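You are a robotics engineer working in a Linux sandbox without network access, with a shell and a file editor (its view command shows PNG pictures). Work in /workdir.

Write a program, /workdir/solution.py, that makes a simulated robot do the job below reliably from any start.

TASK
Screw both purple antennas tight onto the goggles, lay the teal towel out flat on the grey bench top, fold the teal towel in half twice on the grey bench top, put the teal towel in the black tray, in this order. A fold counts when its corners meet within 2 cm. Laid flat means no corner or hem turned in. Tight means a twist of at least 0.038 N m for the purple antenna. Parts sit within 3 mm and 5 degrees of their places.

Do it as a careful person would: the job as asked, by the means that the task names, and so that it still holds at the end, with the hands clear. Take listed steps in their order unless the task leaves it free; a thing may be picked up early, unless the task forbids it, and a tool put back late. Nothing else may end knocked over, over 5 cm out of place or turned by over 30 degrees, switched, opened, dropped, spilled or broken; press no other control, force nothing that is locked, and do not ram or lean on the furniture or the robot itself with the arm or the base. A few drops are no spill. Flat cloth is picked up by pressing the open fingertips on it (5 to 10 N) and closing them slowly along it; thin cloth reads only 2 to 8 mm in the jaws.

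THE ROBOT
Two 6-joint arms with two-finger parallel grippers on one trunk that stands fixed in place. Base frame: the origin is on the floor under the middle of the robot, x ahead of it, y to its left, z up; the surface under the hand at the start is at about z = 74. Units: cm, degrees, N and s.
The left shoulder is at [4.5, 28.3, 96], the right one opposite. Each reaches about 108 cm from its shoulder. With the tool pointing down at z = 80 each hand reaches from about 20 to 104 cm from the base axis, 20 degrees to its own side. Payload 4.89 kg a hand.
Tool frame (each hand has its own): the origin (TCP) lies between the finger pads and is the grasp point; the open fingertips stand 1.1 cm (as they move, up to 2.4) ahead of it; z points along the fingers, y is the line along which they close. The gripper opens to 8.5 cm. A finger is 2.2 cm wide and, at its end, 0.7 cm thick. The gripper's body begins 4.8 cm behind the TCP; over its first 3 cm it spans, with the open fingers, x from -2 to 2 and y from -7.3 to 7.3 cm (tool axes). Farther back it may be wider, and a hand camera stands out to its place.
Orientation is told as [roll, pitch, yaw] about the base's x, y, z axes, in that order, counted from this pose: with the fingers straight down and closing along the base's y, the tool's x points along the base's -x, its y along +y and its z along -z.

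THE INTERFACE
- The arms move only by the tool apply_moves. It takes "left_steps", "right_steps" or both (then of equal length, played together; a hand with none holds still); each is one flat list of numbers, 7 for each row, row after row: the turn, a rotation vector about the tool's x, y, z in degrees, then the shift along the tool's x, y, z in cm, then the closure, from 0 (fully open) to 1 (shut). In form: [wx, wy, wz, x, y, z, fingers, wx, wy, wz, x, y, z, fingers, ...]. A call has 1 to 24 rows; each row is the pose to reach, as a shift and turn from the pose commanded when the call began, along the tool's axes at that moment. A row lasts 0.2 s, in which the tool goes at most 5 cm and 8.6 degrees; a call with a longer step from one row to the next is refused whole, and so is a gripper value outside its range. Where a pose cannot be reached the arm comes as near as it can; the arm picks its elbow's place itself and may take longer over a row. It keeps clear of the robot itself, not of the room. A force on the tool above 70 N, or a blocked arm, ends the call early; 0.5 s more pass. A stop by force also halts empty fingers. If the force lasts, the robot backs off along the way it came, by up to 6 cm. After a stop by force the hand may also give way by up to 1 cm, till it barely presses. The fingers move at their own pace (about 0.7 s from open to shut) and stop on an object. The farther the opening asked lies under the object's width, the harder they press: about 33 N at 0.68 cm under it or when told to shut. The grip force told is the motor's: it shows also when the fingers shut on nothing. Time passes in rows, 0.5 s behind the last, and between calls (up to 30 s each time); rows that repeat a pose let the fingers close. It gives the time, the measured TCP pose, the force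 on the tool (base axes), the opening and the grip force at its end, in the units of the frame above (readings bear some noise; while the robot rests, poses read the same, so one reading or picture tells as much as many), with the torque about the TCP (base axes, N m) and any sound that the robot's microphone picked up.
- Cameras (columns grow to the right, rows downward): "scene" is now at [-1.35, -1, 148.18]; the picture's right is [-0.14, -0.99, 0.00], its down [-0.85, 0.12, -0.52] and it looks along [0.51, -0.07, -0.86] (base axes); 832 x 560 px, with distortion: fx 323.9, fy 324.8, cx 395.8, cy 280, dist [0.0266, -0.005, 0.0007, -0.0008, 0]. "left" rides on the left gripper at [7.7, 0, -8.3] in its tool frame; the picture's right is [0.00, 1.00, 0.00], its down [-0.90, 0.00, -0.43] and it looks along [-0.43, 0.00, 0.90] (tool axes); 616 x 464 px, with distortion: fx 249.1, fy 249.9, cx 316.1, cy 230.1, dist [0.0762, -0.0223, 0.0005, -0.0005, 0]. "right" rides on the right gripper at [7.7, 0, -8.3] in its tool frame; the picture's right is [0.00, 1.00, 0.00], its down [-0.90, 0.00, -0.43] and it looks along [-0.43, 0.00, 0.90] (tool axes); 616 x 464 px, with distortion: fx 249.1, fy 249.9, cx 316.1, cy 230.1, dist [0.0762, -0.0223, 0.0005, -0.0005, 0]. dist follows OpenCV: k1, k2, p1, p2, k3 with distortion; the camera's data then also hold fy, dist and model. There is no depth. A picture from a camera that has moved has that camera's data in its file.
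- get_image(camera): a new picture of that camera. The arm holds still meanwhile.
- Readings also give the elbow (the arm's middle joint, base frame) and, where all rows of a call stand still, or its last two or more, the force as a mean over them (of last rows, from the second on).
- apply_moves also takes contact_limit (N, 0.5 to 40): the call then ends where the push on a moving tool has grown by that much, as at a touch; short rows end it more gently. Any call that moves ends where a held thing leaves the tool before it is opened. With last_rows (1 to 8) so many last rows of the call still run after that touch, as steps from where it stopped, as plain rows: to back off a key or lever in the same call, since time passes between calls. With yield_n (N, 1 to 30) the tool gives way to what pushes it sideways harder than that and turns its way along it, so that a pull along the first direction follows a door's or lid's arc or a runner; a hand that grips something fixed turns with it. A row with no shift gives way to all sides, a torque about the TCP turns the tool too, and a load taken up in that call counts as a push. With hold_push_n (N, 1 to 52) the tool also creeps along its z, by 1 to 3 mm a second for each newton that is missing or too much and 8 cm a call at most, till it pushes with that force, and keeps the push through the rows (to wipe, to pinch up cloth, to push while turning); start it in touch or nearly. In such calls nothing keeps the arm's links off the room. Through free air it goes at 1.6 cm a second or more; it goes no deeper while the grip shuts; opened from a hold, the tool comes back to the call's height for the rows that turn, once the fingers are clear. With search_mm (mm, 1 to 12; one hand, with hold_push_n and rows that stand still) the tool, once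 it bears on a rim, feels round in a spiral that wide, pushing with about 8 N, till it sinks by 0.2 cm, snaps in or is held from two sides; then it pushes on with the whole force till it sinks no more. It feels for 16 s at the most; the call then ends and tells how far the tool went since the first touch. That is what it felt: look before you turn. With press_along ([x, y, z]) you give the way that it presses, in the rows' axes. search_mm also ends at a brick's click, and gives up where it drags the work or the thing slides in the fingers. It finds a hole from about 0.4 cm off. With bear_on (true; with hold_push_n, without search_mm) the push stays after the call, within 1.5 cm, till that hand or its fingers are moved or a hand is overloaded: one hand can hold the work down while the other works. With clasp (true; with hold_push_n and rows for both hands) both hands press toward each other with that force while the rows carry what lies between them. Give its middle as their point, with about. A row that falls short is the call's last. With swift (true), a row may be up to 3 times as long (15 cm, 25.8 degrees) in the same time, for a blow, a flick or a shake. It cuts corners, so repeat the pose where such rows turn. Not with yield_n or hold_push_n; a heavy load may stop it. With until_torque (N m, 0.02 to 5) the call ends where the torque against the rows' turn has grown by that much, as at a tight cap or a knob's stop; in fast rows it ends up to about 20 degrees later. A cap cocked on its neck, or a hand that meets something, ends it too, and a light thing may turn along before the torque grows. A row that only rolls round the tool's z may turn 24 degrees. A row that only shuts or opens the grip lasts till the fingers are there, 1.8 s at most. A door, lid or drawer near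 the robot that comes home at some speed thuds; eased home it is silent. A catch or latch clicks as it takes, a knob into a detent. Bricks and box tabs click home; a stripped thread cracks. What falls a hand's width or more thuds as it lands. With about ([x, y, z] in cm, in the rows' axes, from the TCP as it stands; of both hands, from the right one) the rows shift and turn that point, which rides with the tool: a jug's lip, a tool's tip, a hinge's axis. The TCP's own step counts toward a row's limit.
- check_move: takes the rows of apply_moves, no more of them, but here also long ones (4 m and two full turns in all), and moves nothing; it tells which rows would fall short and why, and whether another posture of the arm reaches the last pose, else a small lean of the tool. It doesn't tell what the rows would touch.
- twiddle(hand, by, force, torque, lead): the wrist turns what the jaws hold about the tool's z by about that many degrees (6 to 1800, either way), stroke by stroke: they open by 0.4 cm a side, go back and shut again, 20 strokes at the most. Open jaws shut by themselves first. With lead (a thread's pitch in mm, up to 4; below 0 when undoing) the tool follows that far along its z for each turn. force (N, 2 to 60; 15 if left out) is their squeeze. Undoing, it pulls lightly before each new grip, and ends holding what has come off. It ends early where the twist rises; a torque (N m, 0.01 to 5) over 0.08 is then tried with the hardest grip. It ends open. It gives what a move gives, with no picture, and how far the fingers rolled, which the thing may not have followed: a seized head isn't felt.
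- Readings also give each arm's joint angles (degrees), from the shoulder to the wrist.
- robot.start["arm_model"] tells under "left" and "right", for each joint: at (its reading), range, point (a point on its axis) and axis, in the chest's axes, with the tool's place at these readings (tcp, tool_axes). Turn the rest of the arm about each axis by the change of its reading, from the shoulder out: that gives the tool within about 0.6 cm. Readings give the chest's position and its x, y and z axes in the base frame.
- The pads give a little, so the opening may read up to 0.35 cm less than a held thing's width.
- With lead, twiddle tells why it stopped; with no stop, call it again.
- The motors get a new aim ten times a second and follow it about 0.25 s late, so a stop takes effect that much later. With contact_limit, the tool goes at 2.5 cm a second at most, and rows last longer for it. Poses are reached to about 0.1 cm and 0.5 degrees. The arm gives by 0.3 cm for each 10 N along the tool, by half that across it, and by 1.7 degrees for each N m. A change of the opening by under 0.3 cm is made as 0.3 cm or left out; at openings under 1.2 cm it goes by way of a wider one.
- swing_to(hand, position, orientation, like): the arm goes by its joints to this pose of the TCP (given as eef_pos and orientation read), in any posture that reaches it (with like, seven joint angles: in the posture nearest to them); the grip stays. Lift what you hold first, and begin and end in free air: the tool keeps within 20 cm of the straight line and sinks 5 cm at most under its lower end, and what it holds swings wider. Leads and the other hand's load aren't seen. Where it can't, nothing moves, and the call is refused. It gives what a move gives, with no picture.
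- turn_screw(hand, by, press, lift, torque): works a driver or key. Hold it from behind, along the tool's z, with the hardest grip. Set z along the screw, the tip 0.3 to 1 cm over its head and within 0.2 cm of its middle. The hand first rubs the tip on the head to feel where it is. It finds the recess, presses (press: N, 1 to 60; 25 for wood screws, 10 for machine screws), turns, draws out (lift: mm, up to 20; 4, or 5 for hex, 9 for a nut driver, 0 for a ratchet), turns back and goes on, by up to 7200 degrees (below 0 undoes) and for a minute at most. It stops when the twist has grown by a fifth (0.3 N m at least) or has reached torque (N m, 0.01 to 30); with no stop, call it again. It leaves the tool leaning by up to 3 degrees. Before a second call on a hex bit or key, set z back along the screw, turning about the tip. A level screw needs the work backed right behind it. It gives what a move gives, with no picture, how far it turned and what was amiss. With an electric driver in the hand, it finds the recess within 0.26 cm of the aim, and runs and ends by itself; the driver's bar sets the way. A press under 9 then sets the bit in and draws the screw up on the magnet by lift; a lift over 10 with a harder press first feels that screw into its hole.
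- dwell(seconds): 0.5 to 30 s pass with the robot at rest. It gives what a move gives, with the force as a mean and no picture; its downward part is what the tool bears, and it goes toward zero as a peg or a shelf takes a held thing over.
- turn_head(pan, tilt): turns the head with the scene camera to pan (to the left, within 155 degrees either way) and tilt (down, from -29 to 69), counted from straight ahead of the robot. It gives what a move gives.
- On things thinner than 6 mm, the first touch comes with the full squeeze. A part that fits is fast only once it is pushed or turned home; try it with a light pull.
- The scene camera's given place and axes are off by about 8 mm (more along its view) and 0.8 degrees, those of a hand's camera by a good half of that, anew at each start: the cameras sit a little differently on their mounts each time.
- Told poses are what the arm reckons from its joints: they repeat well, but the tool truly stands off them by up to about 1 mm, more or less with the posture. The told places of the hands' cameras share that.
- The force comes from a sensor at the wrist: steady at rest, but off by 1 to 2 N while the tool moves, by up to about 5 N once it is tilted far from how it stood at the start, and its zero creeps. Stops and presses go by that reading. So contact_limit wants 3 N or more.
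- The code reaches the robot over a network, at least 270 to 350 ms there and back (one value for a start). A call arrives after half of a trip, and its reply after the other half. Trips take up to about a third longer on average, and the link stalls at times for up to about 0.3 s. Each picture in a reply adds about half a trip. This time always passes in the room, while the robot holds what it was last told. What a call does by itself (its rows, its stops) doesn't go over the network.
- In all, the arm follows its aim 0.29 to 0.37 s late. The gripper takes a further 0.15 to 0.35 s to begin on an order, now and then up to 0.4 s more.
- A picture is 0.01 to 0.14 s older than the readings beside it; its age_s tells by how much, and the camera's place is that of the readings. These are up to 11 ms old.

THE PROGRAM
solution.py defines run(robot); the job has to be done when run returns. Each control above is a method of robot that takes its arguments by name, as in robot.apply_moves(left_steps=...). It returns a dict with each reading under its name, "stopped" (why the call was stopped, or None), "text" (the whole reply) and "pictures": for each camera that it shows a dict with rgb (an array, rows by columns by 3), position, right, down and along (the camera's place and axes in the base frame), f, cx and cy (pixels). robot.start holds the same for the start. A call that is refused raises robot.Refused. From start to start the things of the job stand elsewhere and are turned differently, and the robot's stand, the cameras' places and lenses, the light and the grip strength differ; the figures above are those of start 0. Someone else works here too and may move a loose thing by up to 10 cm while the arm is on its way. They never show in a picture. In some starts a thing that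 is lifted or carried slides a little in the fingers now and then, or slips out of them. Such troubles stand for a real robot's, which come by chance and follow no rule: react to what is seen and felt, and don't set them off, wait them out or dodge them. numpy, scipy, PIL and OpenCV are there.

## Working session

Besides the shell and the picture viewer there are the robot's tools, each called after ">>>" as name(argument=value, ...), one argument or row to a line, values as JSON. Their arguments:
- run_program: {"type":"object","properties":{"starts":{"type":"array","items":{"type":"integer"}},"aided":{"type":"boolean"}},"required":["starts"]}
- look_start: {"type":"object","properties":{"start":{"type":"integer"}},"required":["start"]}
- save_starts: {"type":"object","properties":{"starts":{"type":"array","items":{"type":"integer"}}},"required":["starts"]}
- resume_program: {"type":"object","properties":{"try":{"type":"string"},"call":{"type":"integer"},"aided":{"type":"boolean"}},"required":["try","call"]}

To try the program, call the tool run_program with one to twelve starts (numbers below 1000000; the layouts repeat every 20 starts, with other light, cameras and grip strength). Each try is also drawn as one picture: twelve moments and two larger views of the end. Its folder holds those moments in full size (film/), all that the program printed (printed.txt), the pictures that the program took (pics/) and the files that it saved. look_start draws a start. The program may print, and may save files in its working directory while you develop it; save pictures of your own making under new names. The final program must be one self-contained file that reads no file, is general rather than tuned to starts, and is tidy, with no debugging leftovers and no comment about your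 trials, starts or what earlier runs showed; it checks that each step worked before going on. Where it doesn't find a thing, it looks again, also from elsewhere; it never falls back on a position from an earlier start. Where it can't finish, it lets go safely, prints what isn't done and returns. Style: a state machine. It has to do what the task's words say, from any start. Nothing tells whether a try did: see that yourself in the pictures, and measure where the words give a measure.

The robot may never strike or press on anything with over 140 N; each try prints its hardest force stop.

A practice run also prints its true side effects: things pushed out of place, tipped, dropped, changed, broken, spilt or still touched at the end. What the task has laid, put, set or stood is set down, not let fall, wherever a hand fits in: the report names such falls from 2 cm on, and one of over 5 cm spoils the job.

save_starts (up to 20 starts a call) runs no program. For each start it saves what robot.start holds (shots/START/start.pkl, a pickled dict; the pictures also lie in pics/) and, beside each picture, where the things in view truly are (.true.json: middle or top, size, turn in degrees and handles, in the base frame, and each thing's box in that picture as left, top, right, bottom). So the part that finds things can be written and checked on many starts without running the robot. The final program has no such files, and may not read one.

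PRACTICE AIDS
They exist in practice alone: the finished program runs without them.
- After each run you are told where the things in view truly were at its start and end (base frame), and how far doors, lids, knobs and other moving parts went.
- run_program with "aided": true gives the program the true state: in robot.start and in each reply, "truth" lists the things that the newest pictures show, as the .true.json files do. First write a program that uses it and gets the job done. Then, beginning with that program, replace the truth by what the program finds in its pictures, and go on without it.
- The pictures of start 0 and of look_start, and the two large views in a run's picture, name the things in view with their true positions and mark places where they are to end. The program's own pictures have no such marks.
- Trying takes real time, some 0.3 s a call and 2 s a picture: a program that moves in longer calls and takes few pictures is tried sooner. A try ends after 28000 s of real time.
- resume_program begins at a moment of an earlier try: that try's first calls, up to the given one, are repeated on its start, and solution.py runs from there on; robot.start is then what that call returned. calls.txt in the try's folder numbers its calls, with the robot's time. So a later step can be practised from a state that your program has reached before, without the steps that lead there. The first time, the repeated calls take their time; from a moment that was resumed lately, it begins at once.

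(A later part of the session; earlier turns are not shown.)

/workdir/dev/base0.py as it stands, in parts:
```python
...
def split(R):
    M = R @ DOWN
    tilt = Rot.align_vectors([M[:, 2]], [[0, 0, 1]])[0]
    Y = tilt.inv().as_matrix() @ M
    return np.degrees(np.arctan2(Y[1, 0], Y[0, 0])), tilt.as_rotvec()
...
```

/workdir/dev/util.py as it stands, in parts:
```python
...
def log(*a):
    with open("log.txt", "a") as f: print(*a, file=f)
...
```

>>> run_program(
  starts=[0,1,3,6,7,9,10,13,16,17,19,2],
  aided=true,
)

```text
start 0: the program ran to its end; ended at 326 s after 164 calls; force stops 1, the hardest at 70 N; side effects: none; picture: runs/056_start0/film.png
truly, at the start (base frame, cm): video goggles middle [31.5, -10.3, 76.6], turned 123.0 degrees; purple antenna middle [56.8, -22.8, 74.8], turned 45.0 degrees; purple antenna middle [51.7, -28.4, 74.8], turned 152.0 degrees; teal towel middle [47.5, 4.2, 76.1], its own corners [[45.8, 6.1, 74.3], [38.9, -5.5, 74.7], [64.9, 5.4, 74.3], [40.1, 15.3, 75.2]], 32% lying open; grey bench top top [54.9, 26.0, 74.0], turned -90.0 degrees; black tray top [38.9, -41.8, 74.4], turned -90.0 degrees; antenna holder middle [48.9, -19.0, 74.9], turned -90.0 degrees; black tray middle [38.9, -41.8, 75.7], turned -90.0 degrees
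truly, at the end (base frame, cm): video goggles middle [31.5, -10.3, 76.6], turned 123.0 degrees; purple antenna middle [56.8, -22.8, 74.8], turned 45.0 degrees; purple antenna middle [51.7, -28.4, 74.8], turned 152.0 degrees; teal towel middle [46.4, 32.4, 74.7], its own corners [[36.4, 7.0, 75.2], [61.6, 22.1, 74.7], [37.3, 58.0, 76.3], [60.6, 42.9, 74.6]], 58% lying open; grey bench top top [54.9, 26.0, 74.0], turned -90.0 degrees; black tray top [38.9, -41.8, 74.4], turned -90.0 degrees; antenna holder middle [48.9, -19.0, 74.9], turned -90.0 degrees; black tray middle [38.9, -41.8, 75.7], turned -90.0 degrees
setback: a move was stopped: stopped in row 12 (left hand): the force
not done: lay the towel flat, fold the towel twice, put the towel in the tray

start 1: the program ran to its end; ended at 270 s after 122 calls; force stops 0; side effects: none; picture: runs/056_start1/film.png
truly, at the start (base frame, cm): video goggles middle [41.7, -35.2, 76.6], turned 88.0 degrees; purple antenna middle [50.4, -43.4, 74.8], turned 168.0 degrees; purple antenna middle [33.3, -27.5, 74.8], turned -95.0 degrees; teal towel middle [51.1, -10.5, 76.5], its own corners [[49.5, -8.0, 74.3], [43.7, -19.6, 74.9], [57.8, -6.9, 74.3], [43.0, 0.7, 74.3]], 24% lying open; grey bench top top [59.9, 11.0, 74.0], turned -90.0 degrees; black tray top [43.9, -56.8, 74.4], turned -90.0 degrees; antenna holder middle [53.9, -34.0, 74.9], turned -90.0 degrees; black tray middle [43.9, -56.8, 75.7], turned -90.0 degrees
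truly, at the end (base frame, cm): video goggles middle [41.7, -35.2, 76.6], turned 88.0 degrees; purple antenna middle [50.4, -43.4, 74.8], turned 168.0 degrees; purple antenna middle [33.3, -27.5, 74.8], turned -95.0 degrees; teal towel middle [45.8, 8.4, 74.6], its own corners [[36.9, -18.0, 74.3], [59.9, -2.2, 75.2], [38.5, 35.0, 75.0], [61.4, 17.7, 75.5]], 60% lying open; grey bench top top [59.9, 11.0, 74.0], turned -90.0 degrees; black tray top [43.9, -56.8, 74.4], turned -90.0 degrees; black tray middle [43.9, -56.8, 75.7], turned -90.0 degrees; antenna holder middle [53.9, -34.0, 74.9], turned -90.0 degrees; folded orange t-shirt middle [44.3, 73.2, 77.1], turned -89.0 degrees; folded orange t-shirt middle [45.2, 73.7, 75.0], turned -91.0 degrees
not done: lay the towel flat, fold the towel twice, put the towel in the tray

start 3: the program ran to its end; ended at 367 s after 165 calls; force stops 1, the hardest at 70 N; side effects: none; picture: runs/056_start3/film.png
truly, at the start (base frame, cm): video goggles middle [45.1, -24.2, 76.6], turned 64.0 degrees; purple antenna middle [64.5, -30.9, 74.8], turned -63.0 degrees; purple antenna middle [68.3, -25.8, 74.8], turned 150.0 degrees; teal towel middle [61.2, -1.1, 76.6], its own corners [[60.4, 1.2, 74.3], [52.7, -9.6, 74.7], [68.4, -9.6, 74.8], [55.0, 10.9, 76.0]], 23% lying open; grey bench top top [64.9, 16.0, 74.0], turned -90.0 degrees; black tray top [48.9, -51.8, 74.4], turned -90.0 degrees; antenna holder middle [58.9, -29.0, 74.9], turned -90.0 degrees; black tray middle [48.9, -51.8, 75.7], turned -90.0 degrees
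truly, at the end (base frame, cm): video goggles middle [45.1, -24.2, 76.6], turned 64.0 degrees; purple antenna middle [64.5, -30.9, 74.8], turned -63.0 degrees; purple antenna middle [68.3, -25.8, 74.8], turned 150.0 degrees; teal towel middle [64.0, 8.7, 75.3], its own corners [[55.4, 13.7, 74.3], [52.5, 14.4, 74.3], [53.3, 15.0, 74.7], [53.9, 15.5, 76.8]], 28% lying open; grey bench top top [64.9, 16.0, 74.0], turned -90.0 degrees; black tray top [48.9, -51.8, 74.4], turned -90.0 degrees; black tray middle [48.9, -51.8, 75.7], turned -90.0 degrees; antenna holder middle [58.9, -29.0, 74.9], turned -90.0 degrees; folded orange t-shirt middle [49.3, 78.2, 77.1], turned -89.0 degrees; folded orange t-shirt middle [50.2, 78.7, 75.0], turned -91.0 degrees
not done: put the towel in the tray

start 6: the program ran to its end; ended at 308 s after 165 calls; force stops 4, the hardest at 70 N; side effects: none; picture: runs/056_start6/film.png
truly, at the start (base frame, cm): video goggles middle [35.1, -13.2, 76.6], turned -1.0 degrees; purple antenna middle [56.4, -17.9, 74.8], turned -121.0 degrees; purple antenna middle [54.5, -13.9, 74.8], turned -132.0 degrees; teal towel middle [47.1, 2.4, 76.3], its own corners [[46.2, 4.3, 74.3], [39.3, -5.7, 74.6], [57.4, -4.8, 77.1], [40.4, 15.1, 74.3]], 24% lying open; grey bench top top [54.9, 26.0, 74.0], turned -90.0 degrees; black tray top [38.9, -41.8, 74.4], turned -90.0 degrees; antenna holder middle [48.9, -19.0, 74.9], turned -90.0 degrees; black tray middle [38.9, -41.8, 75.7], turned -90.0 degrees
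truly, at the end (base frame, cm): video goggles middle [35.1, -13.2, 76.6], turned -1.0 degrees; purple antenna middle [56.4, -17.9, 74.8], turned -121.0 degrees; purple antenna middle [54.5, -13.9, 74.8], turned -132.0 degrees; teal towel middle [75.1, 10.7, 75.1], its own corners [[83.1, 15.0, 76.0], [82.7, 15.7, 75.4], [54.3, 18.9, 75.1], [56.5, 19.3, 74.3]], 42% lying open; grey bench top top [54.9, 26.0, 74.0], turned -90.0 degrees; black tray top [38.9, -41.8, 74.4], turned -90.0 degrees; black tray middle [38.9, -41.8, 75.7], turned -90.0 degrees; antenna holder middle [48.9, -19.0, 74.9], turned -90.0 degrees
setback: a move was stopped: stopped in row 12 (left hand): the force
the hands could not be parked: a move was stopped: the arm fell short
not done: fold the towel twice, put the towel in the tray

start 7: the program ran to its end; ended at 334 s after 150 calls; force stops 0; side effects: none; picture: runs/056_start7/film.png
truly, at the start (base frame, cm): video goggles middle [40.3, -16.4, 76.6], turned -66.0 degrees; purple antenna middle [61.2, -15.4, 74.8], turned -148.0 degrees; purple antenna middle [63.6, -30.1, 74.8], turned 36.0 degrees; teal towel middle [56.4, -2.0, 76.4], its own corners [[54.9, 0.9, 74.3], [48.9, -10.9, 75.0], [63.9, -0.2, 74.3], [48.6, 9.6, 74.3]], 24% lying open; grey bench top top [64.9, 21.0, 74.0], turned -90.0 degrees; black tray top [48.9, -46.8, 74.4], turned -90.0 degrees; antenna holder middle [58.9, -24.0, 74.9], turned -90.0 degrees; black tray middle [48.9, -46.8, 75.7], turned -90.0 degrees
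truly, at the end (base frame, cm): video goggles middle [40.3, -16.4, 76.6], turned -66.0 degrees; purple antenna middle [61.2, -15.4, 74.8], turned -148.0 degrees; purple antenna middle [63.6, -30.1, 74.8], turned 36.0 degrees; teal towel middle [64.3, 9.5, 75.4], its own corners [[54.3, 16.9, 75.8], [54.7, 15.2, 76.9], [55.3, 16.7, 74.3], [53.9, 16.3, 74.9]], 26% lying open; grey bench top top [64.9, 21.0, 74.0], turned -90.0 degrees; black tray top [48.9, -46.8, 74.4], turned -90.0 degrees; black tray middle [48.9, -46.8, 75.7], turned -90.0 degrees; antenna holder middle [58.9, -24.0, 74.9], turned -90.0 degrees; folded orange t-shirt middle [49.4, 83.2, 77.1], turned -89.0 degrees
not done: put the towel in the tray

start 9: the program ran to its end; ended at 329 s after 150 calls; force stops 0; side effects: none; picture: runs/056_start9/film.png
truly, at the start (base frame, cm): video goggles middle [41.3, -12.8, 76.6], turned 125.0 degrees; purple antenna middle [65.5, -11.7, 74.8], turned -101.0 degrees; purple antenna middle [65.2, -23.1, 74.8], turned -47.0 degrees; teal towel middle [59.8, 7.8, 76.5], its own corners [[59.6, 10.8, 74.3], [50.8, 0.2, 74.6], [67.2, 10.9, 75.0], [56.1, 22.1, 74.3]], 24% lying open; grey bench top top [64.9, 26.0, 74.0], turned -90.0 degrees; black tray top [48.9, -41.8, 74.4], turned -90.0 degrees; antenna holder middle [58.9, -19.0, 74.9], turned -90.0 degrees; black tray middle [48.9, -41.8, 75.7], turned -90.0 degrees
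truly, at the end (base frame, cm): video goggles middle [41.3, -12.8, 76.6], turned 125.0 degrees; purple antenna middle [65.5, -11.7, 74.8], turned -101.0 degrees; purple antenna middle [65.2, -23.1, 74.8], turned -47.0 degrees; teal towel middle [63.9, 11.0, 75.5], its own corners [[54.9, 16.8, 75.8], [55.9, 17.9, 76.8], [53.8, 17.5, 74.3], [53.8, 18.0, 75.3]], 26% lying open; grey bench top top [64.9, 26.0, 74.0], turned -90.0 degrees; black tray top [48.9, -41.8, 74.4], turned -90.0 degrees; black tray middle [48.9, -41.8, 75.7], turned -90.0 degrees; antenna holder middle [58.9, -19.0, 74.9], turned -90.0 degrees
not done: put the towel in the tray

start 10: the program ran to its end; ended at 334 s after 149 calls; force stops 0; side effects: none; picture: runs/056_start10/film.png
truly, at the start (base frame, cm): video goggles middle [47.6, -18.3, 76.6], turned -73.0 degrees; purple antenna middle [70.5, -28.8, 74.8], turned 92.0 degrees; purple antenna middle [62.9, -32.0, 74.8], turned -2.0 degrees; teal towel middle [59.3, 8.0, 76.6], its own corners [[56.9, 11.1, 74.3], [52.6, -2.2, 74.7], [64.9, 13.5, 74.4], [52.4, 19.3, 74.3]], 25% lying open; grey bench top top [69.9, 21.0, 74.0], turned -90.0 degrees; black tray top [53.9, -46.8, 74.4], turned -90.0 degrees; antenna holder middle [63.9, -24.0, 74.9], turned -90.0 degrees; black tray middle [53.9, -46.8, 75.7], turned -90.0 degrees
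truly, at the end (base frame, cm): video goggles middle [47.6, -18.3, 76.6], turned -73.0 degrees; purple antenna middle [70.5, -28.8, 74.8], turned 92.0 degrees; purple antenna middle [62.9, -32.0, 74.8], turned -2.0 degrees; teal towel middle [65.1, 8.3, 75.4], its own corners [[54.6, 13.8, 76.5], [55.5, 14.6, 76.4], [54.7, 13.4, 74.3], [54.8, 13.7, 75.0]], 25% lying open; grey bench top top [69.9, 21.0, 74.0], turned -90.0 degrees; black tray top [53.9, -46.8, 74.4], turned -90.0 degrees; black tray middle [53.9, -46.8, 75.7], turned -90.0 degrees; antenna holder middle [63.9, -24.0, 74.9], turned -90.0 degrees; folded orange t-shirt middle [54.4, 83.2, 77.1], turned -89.0 degrees
not done: put the towel in the tray

start 13: the program ran to its end; ended at 419 s after 188 calls; force stops 0; side effects: none; picture: runs/056_start13/film.png
truly, at the start (base frame, cm): video goggles middle [43.9, -18.8, 76.6], turned 122.0 degrees; purple antenna middle [66.5, -29.8, 74.8], turned 18.0 degrees; purple antenna middle [67.0, -21.3, 74.8], turned 93.0 degrees; teal towel middle [55.8, 8.0, 76.5], its own corners [[54.5, 11.2, 74.3], [48.4, -1.1, 74.6], [63.2, -0.5, 75.5], [49.0, 21.0, 74.3]], 25% lying open; grey bench top top [64.9, 21.0, 74.0], turned -90.0 degrees; black tray top [48.9, -46.8, 74.4], turned -90.0 degrees; antenna holder middle [58.9, -24.0, 74.9], turned -90.0 degrees; black tray middle [48.9, -46.8, 75.7], turned -90.0 degrees
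truly, at the end (base frame, cm): video goggles middle [43.9, -18.8, 76.6], turned 122.0 degrees; purple antenna middle [66.5, -29.8, 74.8], turned 18.0 degrees; purple antenna middle [67.0, -21.3, 74.8], turned 93.0 degrees; teal towel middle [63.6, 10.1, 75.3], its own corners [[55.1, 17.5, 74.3], [52.7, 16.2, 74.3], [54.8, 17.0, 75.8], [54.5, 17.8, 78.1]], 26% lying open; grey bench top top [64.9, 21.0, 74.0], turned -90.0 degrees; black tray top [48.9, -46.8, 74.4], turned -90.0 degrees; black tray middle [48.9, -46.8, 75.7], turned -90.0 degrees; antenna holder middle [58.9, -24.0, 74.9], turned -90.0 degrees; folded orange t-shirt middle [49.4, 83.2, 77.1], turned -89.0 degrees
not done: put the towel in the tray

start 16: the program ran to its end; ended at 363 s after 170 calls; force stops 0; side effects: none; picture: runs/056_start16/film.png
truly, at the start (base frame, cm): video goggles middle [39.0, -25.7, 76.6], turned 105.0 degrees; purple antenna middle [56.0, -24.4, 74.8], turned -120.0 degrees; purple antenna middle [48.7, -41.6, 74.8], turned 94.0 degrees; teal towel middle [45.8, -9.3, 76.7], its own corners [[45.2, -7.4, 74.3], [36.9, -17.2, 74.8], [54.7, -9.9, 76.0], [40.6, 4.2, 74.3]], 23% lying open; grey bench top top [59.9, 11.0, 74.0], turned -90.0 degrees; black tray top [43.9, -56.8, 74.4], turned -90.0 degrees; black tray middle [43.9, -56.8, 75.7], turned -90.0 degrees; antenna holder middle [53.9, -34.0, 74.9], turned -90.0 degrees
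truly, at the end (base frame, cm): video goggles middle [39.0, -25.7, 76.6], turned 105.0 degrees; purple antenna middle [56.0, -24.4, 74.8], turned -120.0 degrees; purple antenna middle [48.7, -41.6, 74.8], turned 94.0 degrees; teal towel middle [46.6, -57.5, 76.3], its own corners [[35.7, -52.3, 76.7], [36.6, -50.8, 76.6], [36.4, -53.1, 74.8], [35.9, -51.3, 75.2]], 22% lying open; grey bench top top [59.9, 11.0, 74.0], turned -90.0 degrees; black tray top [43.9, -56.8, 74.4], turned -90.0 degrees; antenna holder middle [53.9, -34.0, 74.9], turned -90.0 degrees; black tray middle [43.9, -56.8, 75.7], turned -90.0 degrees; folded orange t-shirt middle [44.3, 73.2, 77.1], turned -89.0 degrees; folded orange t-shirt middle [45.2, 73.7, 75.0], turned -91.0 degrees
the job is done

start 17: the program ran to its end; ended at 370 s after 174 calls; force stops 2, the hardest at 70 N; side effects: none; picture: runs/056_start17/film.png
truly, at the start (base frame, cm): video goggles middle [35.4, -25.6, 76.6], turned 1.0 degrees; purple antenna middle [46.6, -14.6, 74.8], turned 60.0 degrees; purple antenna middle [57.6, -21.0, 74.8], turned 7.0 degrees; teal towel middle [53.0, -1.1, 76.6], its own corners [[52.4, 1.2, 74.3], [44.0, -9.0, 74.7], [60.8, -0.2, 75.3], [49.3, 14.2, 74.3]], 25% lying open; grey bench top top [59.9, 21.0, 74.0], turned -90.0 degrees; black tray top [43.9, -46.8, 74.4], turned -90.0 degrees; antenna holder middle [53.9, -24.0, 74.9], turned -90.0 degrees; black tray middle [43.9, -46.8, 75.7], turned -90.0 degrees
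truly, at the end (base frame, cm): video goggles middle [35.4, -25.6, 76.6], turned 1.0 degrees; purple antenna middle [46.6, -14.6, 74.8], turned 60.0 degrees; purple antenna middle [57.6, -21.0, 74.8], turned 7.0 degrees; teal towel middle [46.5, -48.1, 76.1], its own corners [[37.3, -38.7, 75.3], [38.1, -39.6, 75.9], [50.3, -44.9, 74.8], [34.7, -40.2, 74.7]], 26% lying open; grey bench top top [59.9, 21.0, 74.0], turned -90.0 degrees; black tray top [43.9, -46.8, 74.4], turned -90.0 degrees; black tray middle [43.9, -46.8, 75.7], turned -90.0 degrees; antenna holder middle [53.9, -24.0, 74.9], turned -90.0 degrees; folded orange t-shirt middle [44.3, 83.2, 77.1], turned -89.0 degrees; folded orange t-shirt middle [45.2, 83.7, 75.0], turned -91.0 degrees
the job is done

start 19: the program ran to its end; ended at 321 s after 156 calls; force stops 0; side effects: none; picture: runs/056_start19/film.png
truly, at the start (base frame, cm): video goggles middle [55.5, -4.1, 76.6], turned 6.0 degrees; purple antenna middle [47.3, -15.0, 74.8], turned -129.0 degrees; purple antenna middle [76.9, -23.5, 74.8], turned -114.0 degrees; teal towel middle [61.7, 16.2, 76.4], its own corners [[60.7, 19.0, 74.3], [54.9, 6.8, 74.7], [67.4, 7.8, 78.3], [57.8, 31.1, 74.3]], 23% lying open; grey bench top top [74.9, 31.0, 74.0], turned -90.0 degrees; black tray top [58.9, -36.8, 74.4], turned -90.0 degrees; antenna holder middle [68.9, -14.0, 74.9], turned -90.0 degrees; black tray middle [58.9, -36.8, 75.7], turned -90.0 degrees
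truly, at the end (base frame, cm): video goggles middle [55.5, -4.1, 76.6], turned 6.0 degrees; purple antenna middle [47.3, -15.0, 74.8], turned -129.0 degrees; purple antenna middle [76.9, -23.5, 74.8], turned -114.0 degrees; teal towel middle [62.1, 31.3, 74.8], its own corners [[72.4, 16.0, 74.3], [43.8, 12.2, 74.5], [79.2, 35.2, 74.3], [64.0, 57.3, 77.5]], 57% lying open; grey bench top top [74.9, 31.0, 74.0], turned -90.0 degrees; black tray top [58.9, -36.8, 74.4], turned -90.0 degrees; black tray middle [58.9, -36.8, 75.7], turned -90.0 degrees; antenna holder middle [68.9, -14.0, 74.9], turned -90.0 degrees
setback: a move was stopped: stopped in row 6 (left hand): the held t
not done: lay the towel flat, fold the towel twice, put the towel in the tray

start 2: the program ran to its end; ended at 436 s after 192 calls; force stops 0; side effects: none; picture: runs/056_start2/film.png
truly, at the start (base frame, cm): video goggles middle [49.7, -9.7, 76.6], turned -178.0 degrees; purple antenna middle [64.6, -17.9, 74.8], turned 125.0 degrees; purple antenna middle [64.9, -11.2, 75.5], turned -130.0 degrees; teal towel middle [53.7, 11.9, 76.6], its own corners [[51.4, 15.5, 74.3], [46.9, 2.2, 74.9], [61.7, 16.2, 74.9], [45.5, 23.1, 74.3]], 24% lying open; grey bench top top [69.9, 31.0, 74.0], turned -90.0 degrees; black tray top [53.9, -36.8, 74.4], turned -90.0 degrees; black tray middle [53.9, -36.8, 75.7], turned -90.0 degrees; antenna holder middle [62.3, -10.2, 74.9], turned -90.0 degrees
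truly, at the end (base frame, cm): video goggles middle [49.7, -9.7, 76.6], turned -178.0 degrees; purple antenna middle [64.6, -17.9, 74.8], turned 125.0 degrees; purple antenna middle [64.9, -11.2, 75.5], turned -130.0 degrees; teal towel middle [54.2, -37.2, 76.2], its own corners [[44.6, -31.1, 74.7], [45.2, -30.3, 74.9], [43.4, -30.1, 75.2], [44.4, -29.9, 75.9]], 23% lying open; grey bench top top [69.9, 31.0, 74.0], turned -90.0 degrees; black tray top [53.9, -36.8, 74.4], turned -90.0 degrees; black tray middle [53.9, -36.8, 75.7], turned -90.0 degrees; antenna holder middle [62.3, -10.2, 74.9], turned -90.0 degrees
the job is done
```

```bash
cd /workdir; for s in 0 1 3 6 7 9 10 13 16 17 19 2; do echo "== $s $(head -1 runs/056_start$s/log.txt | cut -c22-95)"; grep -E "^(STATE|SETBACK|Trace)" runs/056_start$s/log.txt | cut -c1-70 | sed -e 's/STATE //' | tr '\n' ';'; echo; done
```

```text
== 0  'rel': 0.0, 'rel1': 0.0, 'rel2': 0.0, 'sweep': False, 'bite': 1.5, 'acros
prepare t 1;spread t 12;spread t 74;spread t 112;spread t 151;fold_once t 156;fold_again t 192;SETBACK a move was stopped: stopped in row 12 (left hand): the force o;recover t 244;spread t 255;spread t 317;
== 1  'rel': 0.0, 'rel1': 0.0, 'rel2': 0.0, 'sweep': True, 'bite': 3.6, 'across
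prepare t 1;spread t 15;spread t 116;spread t 154;spread t 260;
== 3  'rel': 2.2, 'rel1': 2.2, 'rel2': 0.0, 'sweep': False, 'bite': 1.5, 'acros
prepare t 1;spread t 14;spread t 113;spread t 156;fold_once t 160;fold_again t 200;stow t 357;
== 6  'rel': 2.2, 'rel1': 2.2, 'rel2': 0.0, 'sweep': True, 'bite': 3.6, 'across
prepare t 1;spread t 10;spread t 75;spread t 156;spread t 195;fold_once t 199;fold_again t 237;SETBACK a move was stopped: stopped in row 12 (left hand): the force o;recover t 288;spread t 299;
== 7  'rel': 4.0, 'rel1': 4.0, 'rel2': 0.0, 'sweep': False, 'bite': 1.5, 'acros
prepare t 1;spread t 13;spread t 80;spread t 122;fold_once t 127;fold_again t 167;stow t 325;
== 9  'rel': 4.0, 'rel1': 4.0, 'rel2': 0.0, 'sweep': True, 'bite': 3.6, 'across
prepare t 1;spread t 13;spread t 76;spread t 116;fold_once t 121;fold_again t 160;stow t 319;
== 10  'rel': 0.0, 'rel1': 0.0, 'rel2': 2.0, 'sweep': False, 'bite': 1.5, 'acros
prepare t 1;spread t 18;spread t 79;spread t 120;fold_once t 124;fold_again t 163;stow t 323;
== 13  'rel': 0.0, 'rel1': 0.0, 'rel2': 2.0, 'sweep': True, 'bite': 3.6, 'across
prepare t 1;spread t 14;spread t 124;spread t 167;spread t 205;fold_once t 208;fold_again t 248;stow t 410;
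== 16  'rel': 2.2, 'rel1': 2.2, 'rel2': 2.0, 'sweep': False, 'bite': 1.5, 'acros
prepare t 1;spread t 10;spread t 73;spread t 112;fold_once t 116;fold_again t 153;stow t 309;check_tray t 353;
== 17  'rel': 2.2, 'rel1': 2.2, 'rel2': 2.0, 'sweep': True, 'bite': 3.6, 'across
prepare t 1;spread t 14;spread t 75;spread t 115;fold_once t 120;fold_again t 159;stow t 315;check_tray t 359;
== 19  'rel': 4.0, 'rel1': 4.0, 'rel2': 2.0, 'sweep': False, 'bite': 1.5, 'acros
prepare t 1;spread t 20;spread t 86;spread t 128;fold_once t 133;SETBACK a move was stopped: stopped in row 6 (left hand): the held thi;recover t 153;spread t 166;spread t 209;spread t 311;
== 2  'rel': 4.0, 'rel1': 4.0, 'rel2': 2.0, 'sweep': True, 'bite': 3.6, 'across
prepare t 1;spread t 21;spread t 131;spread t 172;fold_once t 176;fold_again t 216;stow t 379;check_tray t 426;
```

```bash
cd /workdir; cat > dev/t11.py <<'E'
import re, sys, numpy as np
run=sys.argv[1]
def parse(l): return {m[0]: np.array(m[1].split(), float) for m in re.findall(r'(\w+)\(([-\d. ]+)\)', l)}
for s in map(int, sys.argv[2:]):
    L=open(f'/workdir/runs/{run}_start{s}/log.txt').read().split('\n'); out=[]
    for l in L:
        k=l.split(' C(')[0]
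        if ' C(' not in l: continue
        p=parse(l)
        if k in('START','GRIP'): out.append("%s DC %.1f,%.1f BA %.1f,%.1f |"%(k[:2],*(p['D']-p['C'])[:2],*(p['B']-p['A'])[:2]))
        elif k.endswith('HANG') and k[0]=='D': out.append("\n   %s dh %.1f x %.0f"%(k[:2],(p['D']-p['C'])[2],p['C'][0]-p['A'][0]))
        elif k.endswith('FAR') or k.endswith('UNDER'): out.append("%s %.1f,%.1f (%.0f z%.1f)"%(k[3],*(p['D']-p['C'])[:2],p['C'][0],max(p['C'][2],p['D'][2])))
        elif k in('LAID','RIGHT','FOLD2','SGRIP','STOWED','END'): out.append("\n  "+l.split(' (0.')[0])
    print(s, re.sub(r"['{}]","",L[0])[20:85], ' '.join(out))
E
python3 dev/t11.py 056 0 3 6 7 9 10 13 16 17 2
```

```text
0 : 0.0, rel1: 0.0, rel2: 0.0, sweep: False, bite: 1.5, across: 1.2 ST DC 0.3,0.3 BA 1.6,0.2 | GR DC 0.3,0.4 BA 0.3,-0.1 | 
   D2 dh 1.2 x 3
3 : 2.2, rel1: 2.2, rel2: 0.0, sweep: False, bite: 1.5, across: 1.2 ST DC 0.6,1.1 BA 1.4,-0.2 | GR DC 0.6,1.0 BA 0.7,-0.4 | 
   D2 dh 0.4 x 2 F 2.6,-0.1 (12 z0.5) U 2.7,-0.1 (12 z0.5) 
   D3 dh 0.3 x 2 F 2.6,0.4 (12 z0.5) U 2.6,0.4 (12 z0.5) 
   D4 dh 0.4 x 2 F 3.2,0.4 (15 z0.3) U 3.2,0.4 (15 z0.3) 
   D0 dh 0.4 x 2 F 3.1,1.4 (12 z0.3) U 3.1,1.5 (12 z0.3) 
   D1 dh 0.4 x 2 F 3.1,0.8 (12 z0.3) U 3.2,0.8 (12 z0.3) 
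   D2 dh 0.4 x 2 F 2.9,0.8 (13 z0.3) U 3.0,0.9 (13 z0.3) 
  LAID C(-0.4 -0.0 0.4) D(2.6 1.0 0.3) B(2.0 1.4 4.4) A(1.0 1.0 1.6) max 3.2 
  RIGHT C(-0.5 0.9 0.4) D(2.4 1.6 0.3) B(2.0 1.4 4.3) A(1.0 1.0 1.5) max 3.0 
  FOLD2 C(-0.5 0.9 0.3) D(2.4 1.6 0.3) B(0.9 -0.2 2.8) A(0.3 0.3 0.7) max 3.0
6 : 2.2, rel1: 2.2, rel2: 0.0, sweep: True, bite: 3.6, across: 1.2, ST DC 0.2,0.4 BA 1.8,-0.1 | GR DC 0.3,0.5 BA 0.5,0.1 | 
   D2 dh 0.7 x 1
7 : 4.0, rel1: 4.0, rel2: 0.0, sweep: False, bite: 1.5, across: 1.2 ST DC 0.0,0.9 BA 0.7,0.7 | GR DC -0.1,1.1 BA 0.6,0.5 | 
   D2 dh 0.5 x 4 F 2.4,-0.6 (13 z1.1) U 2.4,-0.7 (13 z1.1) 
   D0 dh 0.4 x 3 F 2.3,0.2 (14 z0.7) U 2.2,0.3 (14 z0.8) 
   D1 dh 0.4 x 2 F 1.8,-0.4 (14 z1.3) U 1.9,-0.4 (14 z1.3) 
   D3 dh 0.4 x 3 F 1.5,-0.6 (14 z1.5) U 1.5,-0.6 (14 z1.5) 
   D4 dh 0.3 x 3 F 1.6,-0.7 (17 z1.4) U 1.7,-0.7 (17 z1.4) 
   D2 dh 0.3 x 3 F 1.4,-0.6 (14 z1.5) U 1.5,-0.6 (14 z1.5) 
  LAID C(-0.8 -0.0 0.8) D(0.7 -0.7 0.3) B(1.5 1.3 3.5) A(0.7 0.5 3.1) max 2.6 
  RIGHT C(-0.8 -0.1 0.8) D(0.8 -0.7 0.3) B(1.5 1.3 3.5) A(0.7 0.5 3.1) max 2.7 
  FOLD2 C(-0.5 -0.6 0.9) D(0.9 -1.0 0.3) B(0.3 0.5 2.9) A(-0.1 -1.2 1.8) max 1.7
9 : 4.0, rel1: 4.0, rel2: 0.0, sweep: True, bite: 3.6, across: 1.2, ST DC 0.2,0.9 BA 1.1,0.2 | GR DC 0.0,1.1 BA 0.6,0.3 | 
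   D2 dh -0.6 x 4 F 0.2,2.2 (14 z1.5) U 0.2,2.2 (14 z1.5) 
   D1 dh -0.6 x 3 F 0.0,2.1 (14 z1.5) U 0.0,2.1 (14 z1.5) 
   D3 dh -0.7 x 4 F -0.3,1.7 (14 z1.7) U -0.3,1.7 (14 z1.7) 
   D4 dh -0.6 x 4 F -0.2,1.0 (18 z1.8) U -0.2,1.0 (18 z1.8) 
   D0 dh -0.6 x 3 F -0.1,0.7 (15 z1.8) U -0.1,0.7 (15 z1.8) 
   D2 dh -0.6 x 3 F -0.2,0.6 (14 z1.8) U -0.2,0.6 (14 z1.8) 
  LAID C(-0.6 -0.5 1.0) D(-0.6 0.2 0.3) B(1.6 1.6 3.2) A(1.0 1.0 2.9) max 3.0 
  RIGHT C(-0.6 -0.2 1.0) D(-0.6 0.3 0.3) B(1.6 1.6 3.2) A(1.0 1.0 2.8) max 2.8 
  FOLD2 C(-0.6 -0.2 1.3) D(-0.6 0.3 0.3) B(1.5 -0.1 2.7) A(0.5 1.0 1.8) max 2.1
10 : 0.0, rel1: 0.0, rel2: 2.0, sweep: False, bite: 1.5, across: 1.2 ST DC 0.2,0.6 BA 1.4,0.1 | GR DC 0.2,0.8 BA 0.4,0.2 | 
   D2 dh -1.0 x 5 F 0.0,0.7 (14 z1.3) U 0.1,0.6 (14 z1.3) 
   D3 dh -1.0 x 5 F -0.3,0.4 (14 z1.3) U -0.3,0.4 (14 z1.3) 
   D4 dh -1.0 x 5 F -0.3,0.3 (18 z1.3) U -0.3,0.2 (18 z1.3) 
   D0 dh -1.2 x 5 F 0.8,0.0 (13 z1.3) U 0.8,0.0 (13 z1.3) 
   D1 dh -1.2 x 5 F -0.1,0.2 (14 z1.3) U -0.1,0.2 (14 z1.3) 
   D2 dh -1.2 x 5 F -0.2,0.3 (14 z1.3) U -0.2,0.3 (14 z1.3) 
  LAID C(-0.3 -0.3 0.8) D(-0.4 -0.0 0.3) B(1.6 1.3 3.4) A(1.2 0.9 3.1) max 2.5 
  RIGHT C(-0.2 1.3 0.9) D(-0.4 1.5 0.3) B(1.6 1.3 3.4) A(1.2 0.9 3.1) max 2.0 
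  FOLD2 C(-0.3 1.3 1.0) D(-0.4 1.6 0.3) B(0.4 0.4 2.4) A(-0.5 1.2 2.5) max 1.4
13 : 0.0, rel1: 0.0, rel2: 2.0, sweep: True, bite: 3.6, across: 1.2, ST DC 0.8,0.5 BA 2.0,-0.5 | GR DC 0.4,0.8 BA 1.0,0.6 | 
   D2 dh 0.5 x 4 F 4.4,-0.6 (13 z2.3) U 4.3,-0.6 (13 z2.3) 
   D4 dh 0.8 x -1 F 4.4,-0.9 (16 z2.2) U 4.5,-0.9 (16 z2.2) 
   D0 dh 0.9 x 2 F 2.8,-0.3 (12 z0.3) U 2.8,-0.3 (12 z0.3) 
   D1 dh 0.9 x 2 F 4.4,-0.9 (13 z2.1) U 4.4,-0.9 (13 z2.1) 
   D3 dh 1.0 x 2 F 4.4,-0.9 (13 z2.1) U 4.3,-0.8 (13 z2.2) 
   D2 dh 0.9 x 2 F 2.4,-1.4 (13 z0.6) U 2.4,-1.4 (13 z0.6) 
  LAID C(-0.9 0.5 0.3) D(1.5 -0.8 0.5) B(1.7 1.5 2.6) A(0.6 0.9 2.5) max 2.8 
  RIGHT C(-1.0 0.8 0.3) D(1.4 -0.6 0.6) B(1.7 1.6 2.6) A(0.6 0.9 2.5) max 2.8 
  FOLD2 C(-1.0 0.7 0.3) D(1.4 -0.6 0.3) B(0.8 -0.9 4.1) A(1.1 -0.1 1.8) max 2.7
16 : 2.2, rel1: 2.2, rel2: 2.0, sweep: False, bite: 1.5, across: 1.2 ST DC 0.4,0.7 BA 1.2,-0.3 | GR DC 0.3,0.8 BA 0.2,-0.4 | 
   D2 dh 0.2 x 3 F 1.2,0.7 (14 z0.8) U 1.2,0.7 (14 z0.8) 
   D0 dh 0.1 x 4 F 1.8,1.3 (14 z0.3) U 1.9,1.2 (14 z0.3) 
   D1 dh 0.1 x 3 F 0.9,2.1 (14 z0.6) U 0.9,2.1 (14 z0.6) 
   D3 dh 0.1 x 4 F 0.3,2.2 (14 z0.6) U 0.3,2.2 (14 z0.6) 
   D4 dh -0.1 x 4 F 0.2,2.1 (17 z0.6) U 0.2,2.1 (17 z0.6) 
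   D2 dh 0.0 x 4 F 0.3,2.1 (14 z0.6) U 0.3,2.1 (14 z0.6) 
  LAID C(-0.3 0.2 0.7) D(-0.0 2.2 0.3) B(1.6 1.3 2.9) A(1.6 1.6 1.6) max 2.4 
  RIGHT C(-0.3 0.1 0.6) D(-0.0 2.1 0.3) B(1.6 1.3 2.9) A(1.6 1.6 1.6) max 2.4 
  FOLD2 C(-0.3 0.1 0.5) D(-0.0 2.1 0.3) B(0.9 -0.4 1.0) A(0.4 0.9 1.4) max 2.7 
  SGRIP C(1.2 0.4 3.9) D(2.1 1.5 3.3) B(1.7 0.6 5.4) A(1.3 1.5 4.0) max 1.4 
  STOWED C(1.0 0.5 2.4) D(2.0 1.6 1.8) B(1.5 0.7 4.0) A(1.2 1.5 2.5) max 1.4 
  END C(0.5 1.6 1.2) D(1.0 3.4 0.8) B(1.1 1.1 2.6) A(0.3 2.6 2.7) max 2.3
17 : 2.2, rel1: 2.2, rel2: 2.0, sweep: True, bite: 3.6, across: 1.2, ST DC 0.2,0.5 BA 1.3,-0.2 | GR DC 0.2,0.6 BA 0.5,0.0 | 
   D2 dh -0.3 x 6 F 1.5,2.5 (14 z0.3) U 1.5,2.5 (14 z0.3) 
   D1 dh -0.5 x 4 F 2.0,2.7 (14 z0.3) U 2.0,2.7 (14 z0.3) 
   D3 dh -0.5 x 6 F 2.0,3.3 (14 z0.3) U 1.9,3.3 (14 z0.3) 
   D4 dh -0.6 x 6 F 2.0,3.3 (17 z0.3) U 2.0,3.3 (17 z0.3) 
   D0 dh -0.6 x 7 F 3.9,3.6 (13 z0.3) U 3.9,3.6 (13 z0.3) 
   D2 dh -0.8 x 7 F 2.5,3.7 (13 z0.3) U 2.5,3.7 (13 z0.3) 
  LAID C(-0.4 0.1 0.3) D(2.1 3.8 0.3) B(1.8 1.5 3.1) A(1.1 1.2 1.7) max 4.5 
  RIGHT C(-0.5 1.7 0.3) D(2.5 5.0 0.3) B(1.8 1.5 3.2) A(1.1 1.2 1.8) max 4.5 
  FOLD2 C(-0.5 1.7 0.3) D(2.5 5.0 0.3) B(3.1 -0.5 1.3) A(2.1 -0.3 0.6) max 5.5 
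  SGRIP C(1.5 2.0 3.1) D(4.5 4.9 2.7) B(2.1 1.9 6.0) A(2.0 1.7 3.2) max 4.2 
  STOWED C(1.3 1.1 1.6) D(15.8 4.5 0.7) B(2.0 1.2 4.4) A(1.8 0.9 1.6) max 14.9 
  END C(-0.4 1.9 0.7) D(15.7 4.5 0.8) B(2.9 0.8 1.9) A(2.0 0.0 1.3) max 16.3
2 : 4.0, rel1: 4.0, rel2: 2.0, sweep: True, bite: 3.6, across: 1.2, ST DC 0.4,0.4 BA 1.3,0.3 | GR DC 0.3,0.5 BA 0.5,0.3 | 
   D2 dh -0.6 x 5 F 0.3,0.5 (14 z1.5) U 0.3,0.5 (14 z1.5) 
   D4 dh -0.6 x 4 F -0.1,0.5 (18 z1.6) U -0.2,0.4 (18 z1.6) 
   D0 dh -0.8 x 4 F 0.9,0.5 (14 z1.3) U 0.9,0.5 (14 z1.3) 
   D1 dh -0.8 x 4 F -0.2,0.6 (14 z1.7) U -0.2,0.6 (14 z1.7) 
   D3 dh -0.8 x 4 F -0.3,0.5 (14 z1.6) U -0.2,0.5 (14 z1.6) 
   D2 dh -0.8 x 4 F -0.4,0.5 (14 z1.6) U -0.4,0.5 (14 z1.6) 
  LAID C(-0.2 -0.5 1.5) D(-0.6 0.0 0.6) B(1.6 1.4 3.0) A(1.1 1.3 3.3) max 2.6 
  RIGHT C(-0.3 -0.2 1.3) D(-0.6 0.3 0.5) B(1.6 1.4 3.0) A(1.1 1.3 3.3) max 2.5 
  FOLD2 C(-0.4 -0.2 1.2) D(-0.6 0.3 0.5) B(-0.8 -0.8 2.3) A(-1.4 -0.3 1.9) max 1.1 
  SGRIP C(0.2 0.3 4.0) D(-0.5 0.9 3.8) B(-0.5 0.7 7.2) A(0.5 -0.5 5.6) max 1.7 
  STOWED C(0.7 0.7 2.0) D(0.2 1.1 1.9) B(0.3 0.8 5.3) A(1.3 -0.2 3.6) max 1.6 
  END C(0.7 0.9 0.9) D(0.1 1.7 0.7) B(-0.1 0.5 1.9) A(-1.1 0.6 1.2) max 1.8
```

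```bash
cd /workdir; for s in 0 6 19; do grep -E "^(STOP|SETBACK)" runs/056_start$s/log.txt | cut -c1-520; done; for s in 0 1 3 6 7 9 10 13 16 17 19 2; do echo "$s: $(grep -A1 '^LOOK' runs/056_start$s/log.txt | grep -v '^--' | paste - - | grep -E 'area (12|13|6)' | sed -e 's/LOOK.*\]\], //; s/SEEN 0*//; s/sides//; s/\[1.0.*//; s/misfit /m/; s/creased /c/; s/area /A/' | tr '\n\t' '; ' | tr -s ' ')"; done
```

```text
STOP stopped in row 12 (left hand): the force on the tool passed its limit at 70 N (the readings are from after the stop); the commanded pose is  t: 243.6 | left_eef_pos: [84.53, 19.12, 84.84] | left_orientation: [-8.3, -8.4, -47.0] | left_ft_force: [-0.3, -0.8, -0.9] | left_torque: [0.11, -0.01, -0.02] | left_gripper_width: 0.48 | left_grasp_force: 4.6 | left_joint angles: [3.3, 51.1, 0.0, 60.2, 111.6, 78.2, -44.3] | left_elbow: [39.01, 39.4, 122.71] | right_eef_pos: [84.8, 7.99, 84.85] | right_orientation: [6.0, 
SETBACK a move was stopped: stopped in row 12 (left hand): the force on the tool passed its limit at 70 N (the readings are from after the stop); the commanded pose is now the measured one t 243.6 [84.53, 19.12, 84.84] [-8.3, -8.4, -47.0] F [-0.3, -0.8, -0.9] w 0.48 gf 4.6 stopped in row 12 (left hand): the force on the tool passed its limit at 70 N (the readings are from after the stop); the commanded pose is now the me t 243.6 [84.8, 7.99, 84.85] [6.0, -17.7, 40.7] F [-1.9, 0.2, 1.3] w 0.68 gf 21.8 stopped in row
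STOP stopped in row 2 (left hand): the held thing left the tool; the commanded pose is now the measured one 
STOP stopped in row 10 (left hand): the force on the tool passed its limit at 70 N (the readings are from after the stop); the commanded pose is  t: 129.0 | left_eef_pos: [34.08, 53.66, 76.69] | left_orientation: [0.3, -9.3, 129.7] | left_ft_force: [-1.5, -2.3, 1.1] | left_torque: [0.2, -0.12, -0.06] | left_gripper_width: 0.45 | left_grasp_force: 17.5 | left_joint angles: [-40.7, 9.4, 0.0, 152.8, 162.1, 99.3, 89.0] | left_elbow: [11.68, 45.99, 137.91] | right_eef_pos: [57.84, 22.84, 78.9] | right_orientation: [-0.1
STOP stopped in row 2 (left hand): the force on the tool passed its limit at 70 N (the readings are from after the stop); the commanded pose is n t: 130.2 | left_eef_pos: [34.07, 53.75, 76.57] | left_orientation: [0.0, -9.6, 129.7] | left_ft_force: [0.9, -0.1, 0.8] | left_torque: [0.07, 0.1, -0.02] | left_gripper_width: 0.45 | left_grasp_force: 22.6 | left_joint angles: [-40.6, 9.9, 0.0, 152.9, 163.1, 99.6, 89.1] | left_elbow: [12.0, 46.2, 137.92] | right_eef_pos: [57.81, 22.81, 78.9] | right_orientation: [-0.1, 0.
STOP stopped in row 12 (left hand): the force on the tool passed its limit at 70 N (the readings are from after the stop); the commanded pose is  t: 288.2 | left_eef_pos: [85.03, 15.13, 84.74] | left_orientation: [-8.2, -8.0, -41.4] | left_ft_force: [-5.5, -5.3, -1.0] | left_torque: [0.28, -0.16, 0.17] | left_gripper_width: 0.39 | left_grasp_force: 23.4 | left_joint angles: [6.2, 52.9, 0.0, 57.1, 111.8, 78.7, -35.5] | left_elbow: [39.59, 37.6, 121.59] | right_eef_pos: [85.19, 4.74, 84.87] | right_orientation: [5.1,
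SETBACK a move was stopped: stopped in row 12 (left hand): the force on the tool passed its limit at 70 N (the readings are from after the stop); the commanded pose is now the measured one t 288.2 [85.03, 15.13, 84.74] [-8.2, -8.0, -41.4] F [-5.5, -5.3, -1.0] w 0.39 gf 23.4 stopped in row 12 (left hand): the force on the tool passed its limit at 70 N (the readings are from after the stop); the commanded pose is now the me t 288.2 [85.19, 4.74, 84.87] [5.1, -15.1, 47.1] F [-0.3, 0.4, -0.1] w 0.69 gf 17.6 stopped in 
STOP stopped in row 4 (left hand): the force on the tool passed its limit at 70 N (the readings are from after the stop); the commanded pose is n t: 293.9 | left_eef_pos: [84.9, 14.97, 85.81] | left_orientation: [-0.4, 0.0, -42.5] | left_ft_force: [-17.1, -2.6, 12.3] | left_torque: [0.55, -1.58, 0.68] | left_gripper_width: 0.36 | left_grasp_force: 22.1 | left_joint angles: [9.6, 54.6, 0.0, 51.0, 105.4, 89.7, -32.9] | left_elbow: [40.1, 35.62, 120.6] | right_eef_pos: [85.08, 4.9, 85.77] | right_orientation: [-3.5, -
STOP the arm fell short t: 307.8 | left_eef_pos: [43.02, 50.62, 105.05] | left_orientation: [0.6, 0.6, -1.3] | left_ft_force: [0.2, -0.1, 1.0] | left_torque: [0.02, 0.03, -0.01] | left_gripper_width: 8.52 | left_grasp_force: 0.0 | left_joint angles: [-33.2, -17.4, 0.0, 118.1, 100.5, 90.9, -34.5] | left_elbow: [-4.3, 34.5, 136.5] | right_eef_pos: [45.15, -32.13, 104.28] | right_orientation: [0.0, 0.4, -0.2] | right_ft_force: [-0.5, 0.5, -0.3] | right_torque: [-0.07, -0.05, 0.0] | right_gripper_width: 8.52 | right_gr
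STOP stopped in row 6 (left hand): the held thing left the tool; the commanded pose is now the measured one 
SETBACK a move was stopped: stopped in row 6 (left hand): the held thing left the tool; the commanded pose is now the measured one t 153.2 [52.57, 54.82, 99.34] [0.3, 0.1, -47.7] F [-0.4, -0.2, -0.6] w 0.00 gf 24.4 stopped in row 6 (left hand): the held thing left the tool; the commanded pose is now the measured one t 153.2 [51.2, 12.47, 99.33] [0.2, 0.2, 44.2] F [-0.2, 0.1, -0.8] w 0.20 gf 29.5 stopped in row 6 (left hand): the held thing left the tool; the commanded pose is now the measured one [([47.3, -15.0, 74
0: 0.98, 75.0) [29.7 41.7 29.2 43.7] m1.6 c0.1 A1253 ;0.96, 75.0) [43.6 29.1 41.3 29.5] m1.1 c0.1 A1244 ;0.52, 76.0) [43.9 15.5 44.3 14.8] m0.6 c0.2 A663;
1: 0.55, 77.4) [19.9 52.1 19.1 52.1] m12.5 c42.4 A690 [0.78, 0.57];0.5, 76.6) [57.6 47.8 6.3 30.6] m3.5 c56.2 A610 ;
3: 0.97, 75.2) [29.7 41.2 28.8 43.7] m1.3 c0.0 A1241 ;0.52, 76.0) [15.2 44.2 15.3 44.3] m0.7 c0.0 A670;
6: 0.52, 77.1) [13. 28.2 45.8 45.2] m7.5 c16.8 A663 [0.9];0.96, 76.3) [28.6 41.5 29.4 43.7] m2.1 c2.9 A1225 ;0.96, 75.8) [28.9 41.2 29.6 43.6] m1.4 c1.1 A1239 ;0.53, 75.9) [15.3 44. 15. 44.4] m0.6 c2.1 A665;
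7: 0.98, 74.9) [29.6 42. 29. 43.7] m1.3 c0.0 A1256 ;0.52, 76.0) [15.3 45. 15.6 42. ] m1.3 c0.0 A661;
9: 0.97, 74.9) [29.7 42. 28.9 43.6] m1.3 c0.0 A1255 ;0.51, 76.0) [15.2 44.8 15.4 42.6] m1.1 c0.0 A660;
10: 0.98, 74.8) [29.7 41.1 29.1 43.7] m1.1 c0.2 A1240 [0.95, 0.72];0.52, 76.0) [15.5 44.3 15.3 43.7] m0.5 c0.2 A671;
13: 0.96, 75.2) [29.5 41.2 28.5 43.7] m1.9 c0.0 A1229 [0.85, 0.65];0.99, 75.3) [29.3 43.4 29.3 41.8] m1.1 c0.0 A1249 ;0.52, 76.1) [15.3 43.5 15.1 44.8] m0.9 c0.0 A666;
16: 1.0, 74.7) [29.3 41.9 29.8 43.6] m1.0 c0.1 A1264 ;0.52, 75.9) [15.1 44.2 15.2 44.4] m0.5 c0.1 A664;
17: 0.98, 74.7) [29.5 42. 29.4 43.7] m1.0 c0.0 A1259 ;0.52, 76.1) [15.2 44.2 15. 44.1] m0.6 c0.0 A663;
19: 0.99, 74.8) [29.8 41.5 28.9 43.6] m1.4 c0.0 A1247 ;
2: 0.96, 75.8) [29.5 41.7 28.8 43.1] m1.2 c0.0 A1233 ;0.51, 75.9) [15.3 44.6 15.1 43. ] m1.0 c0.0 A657;
```

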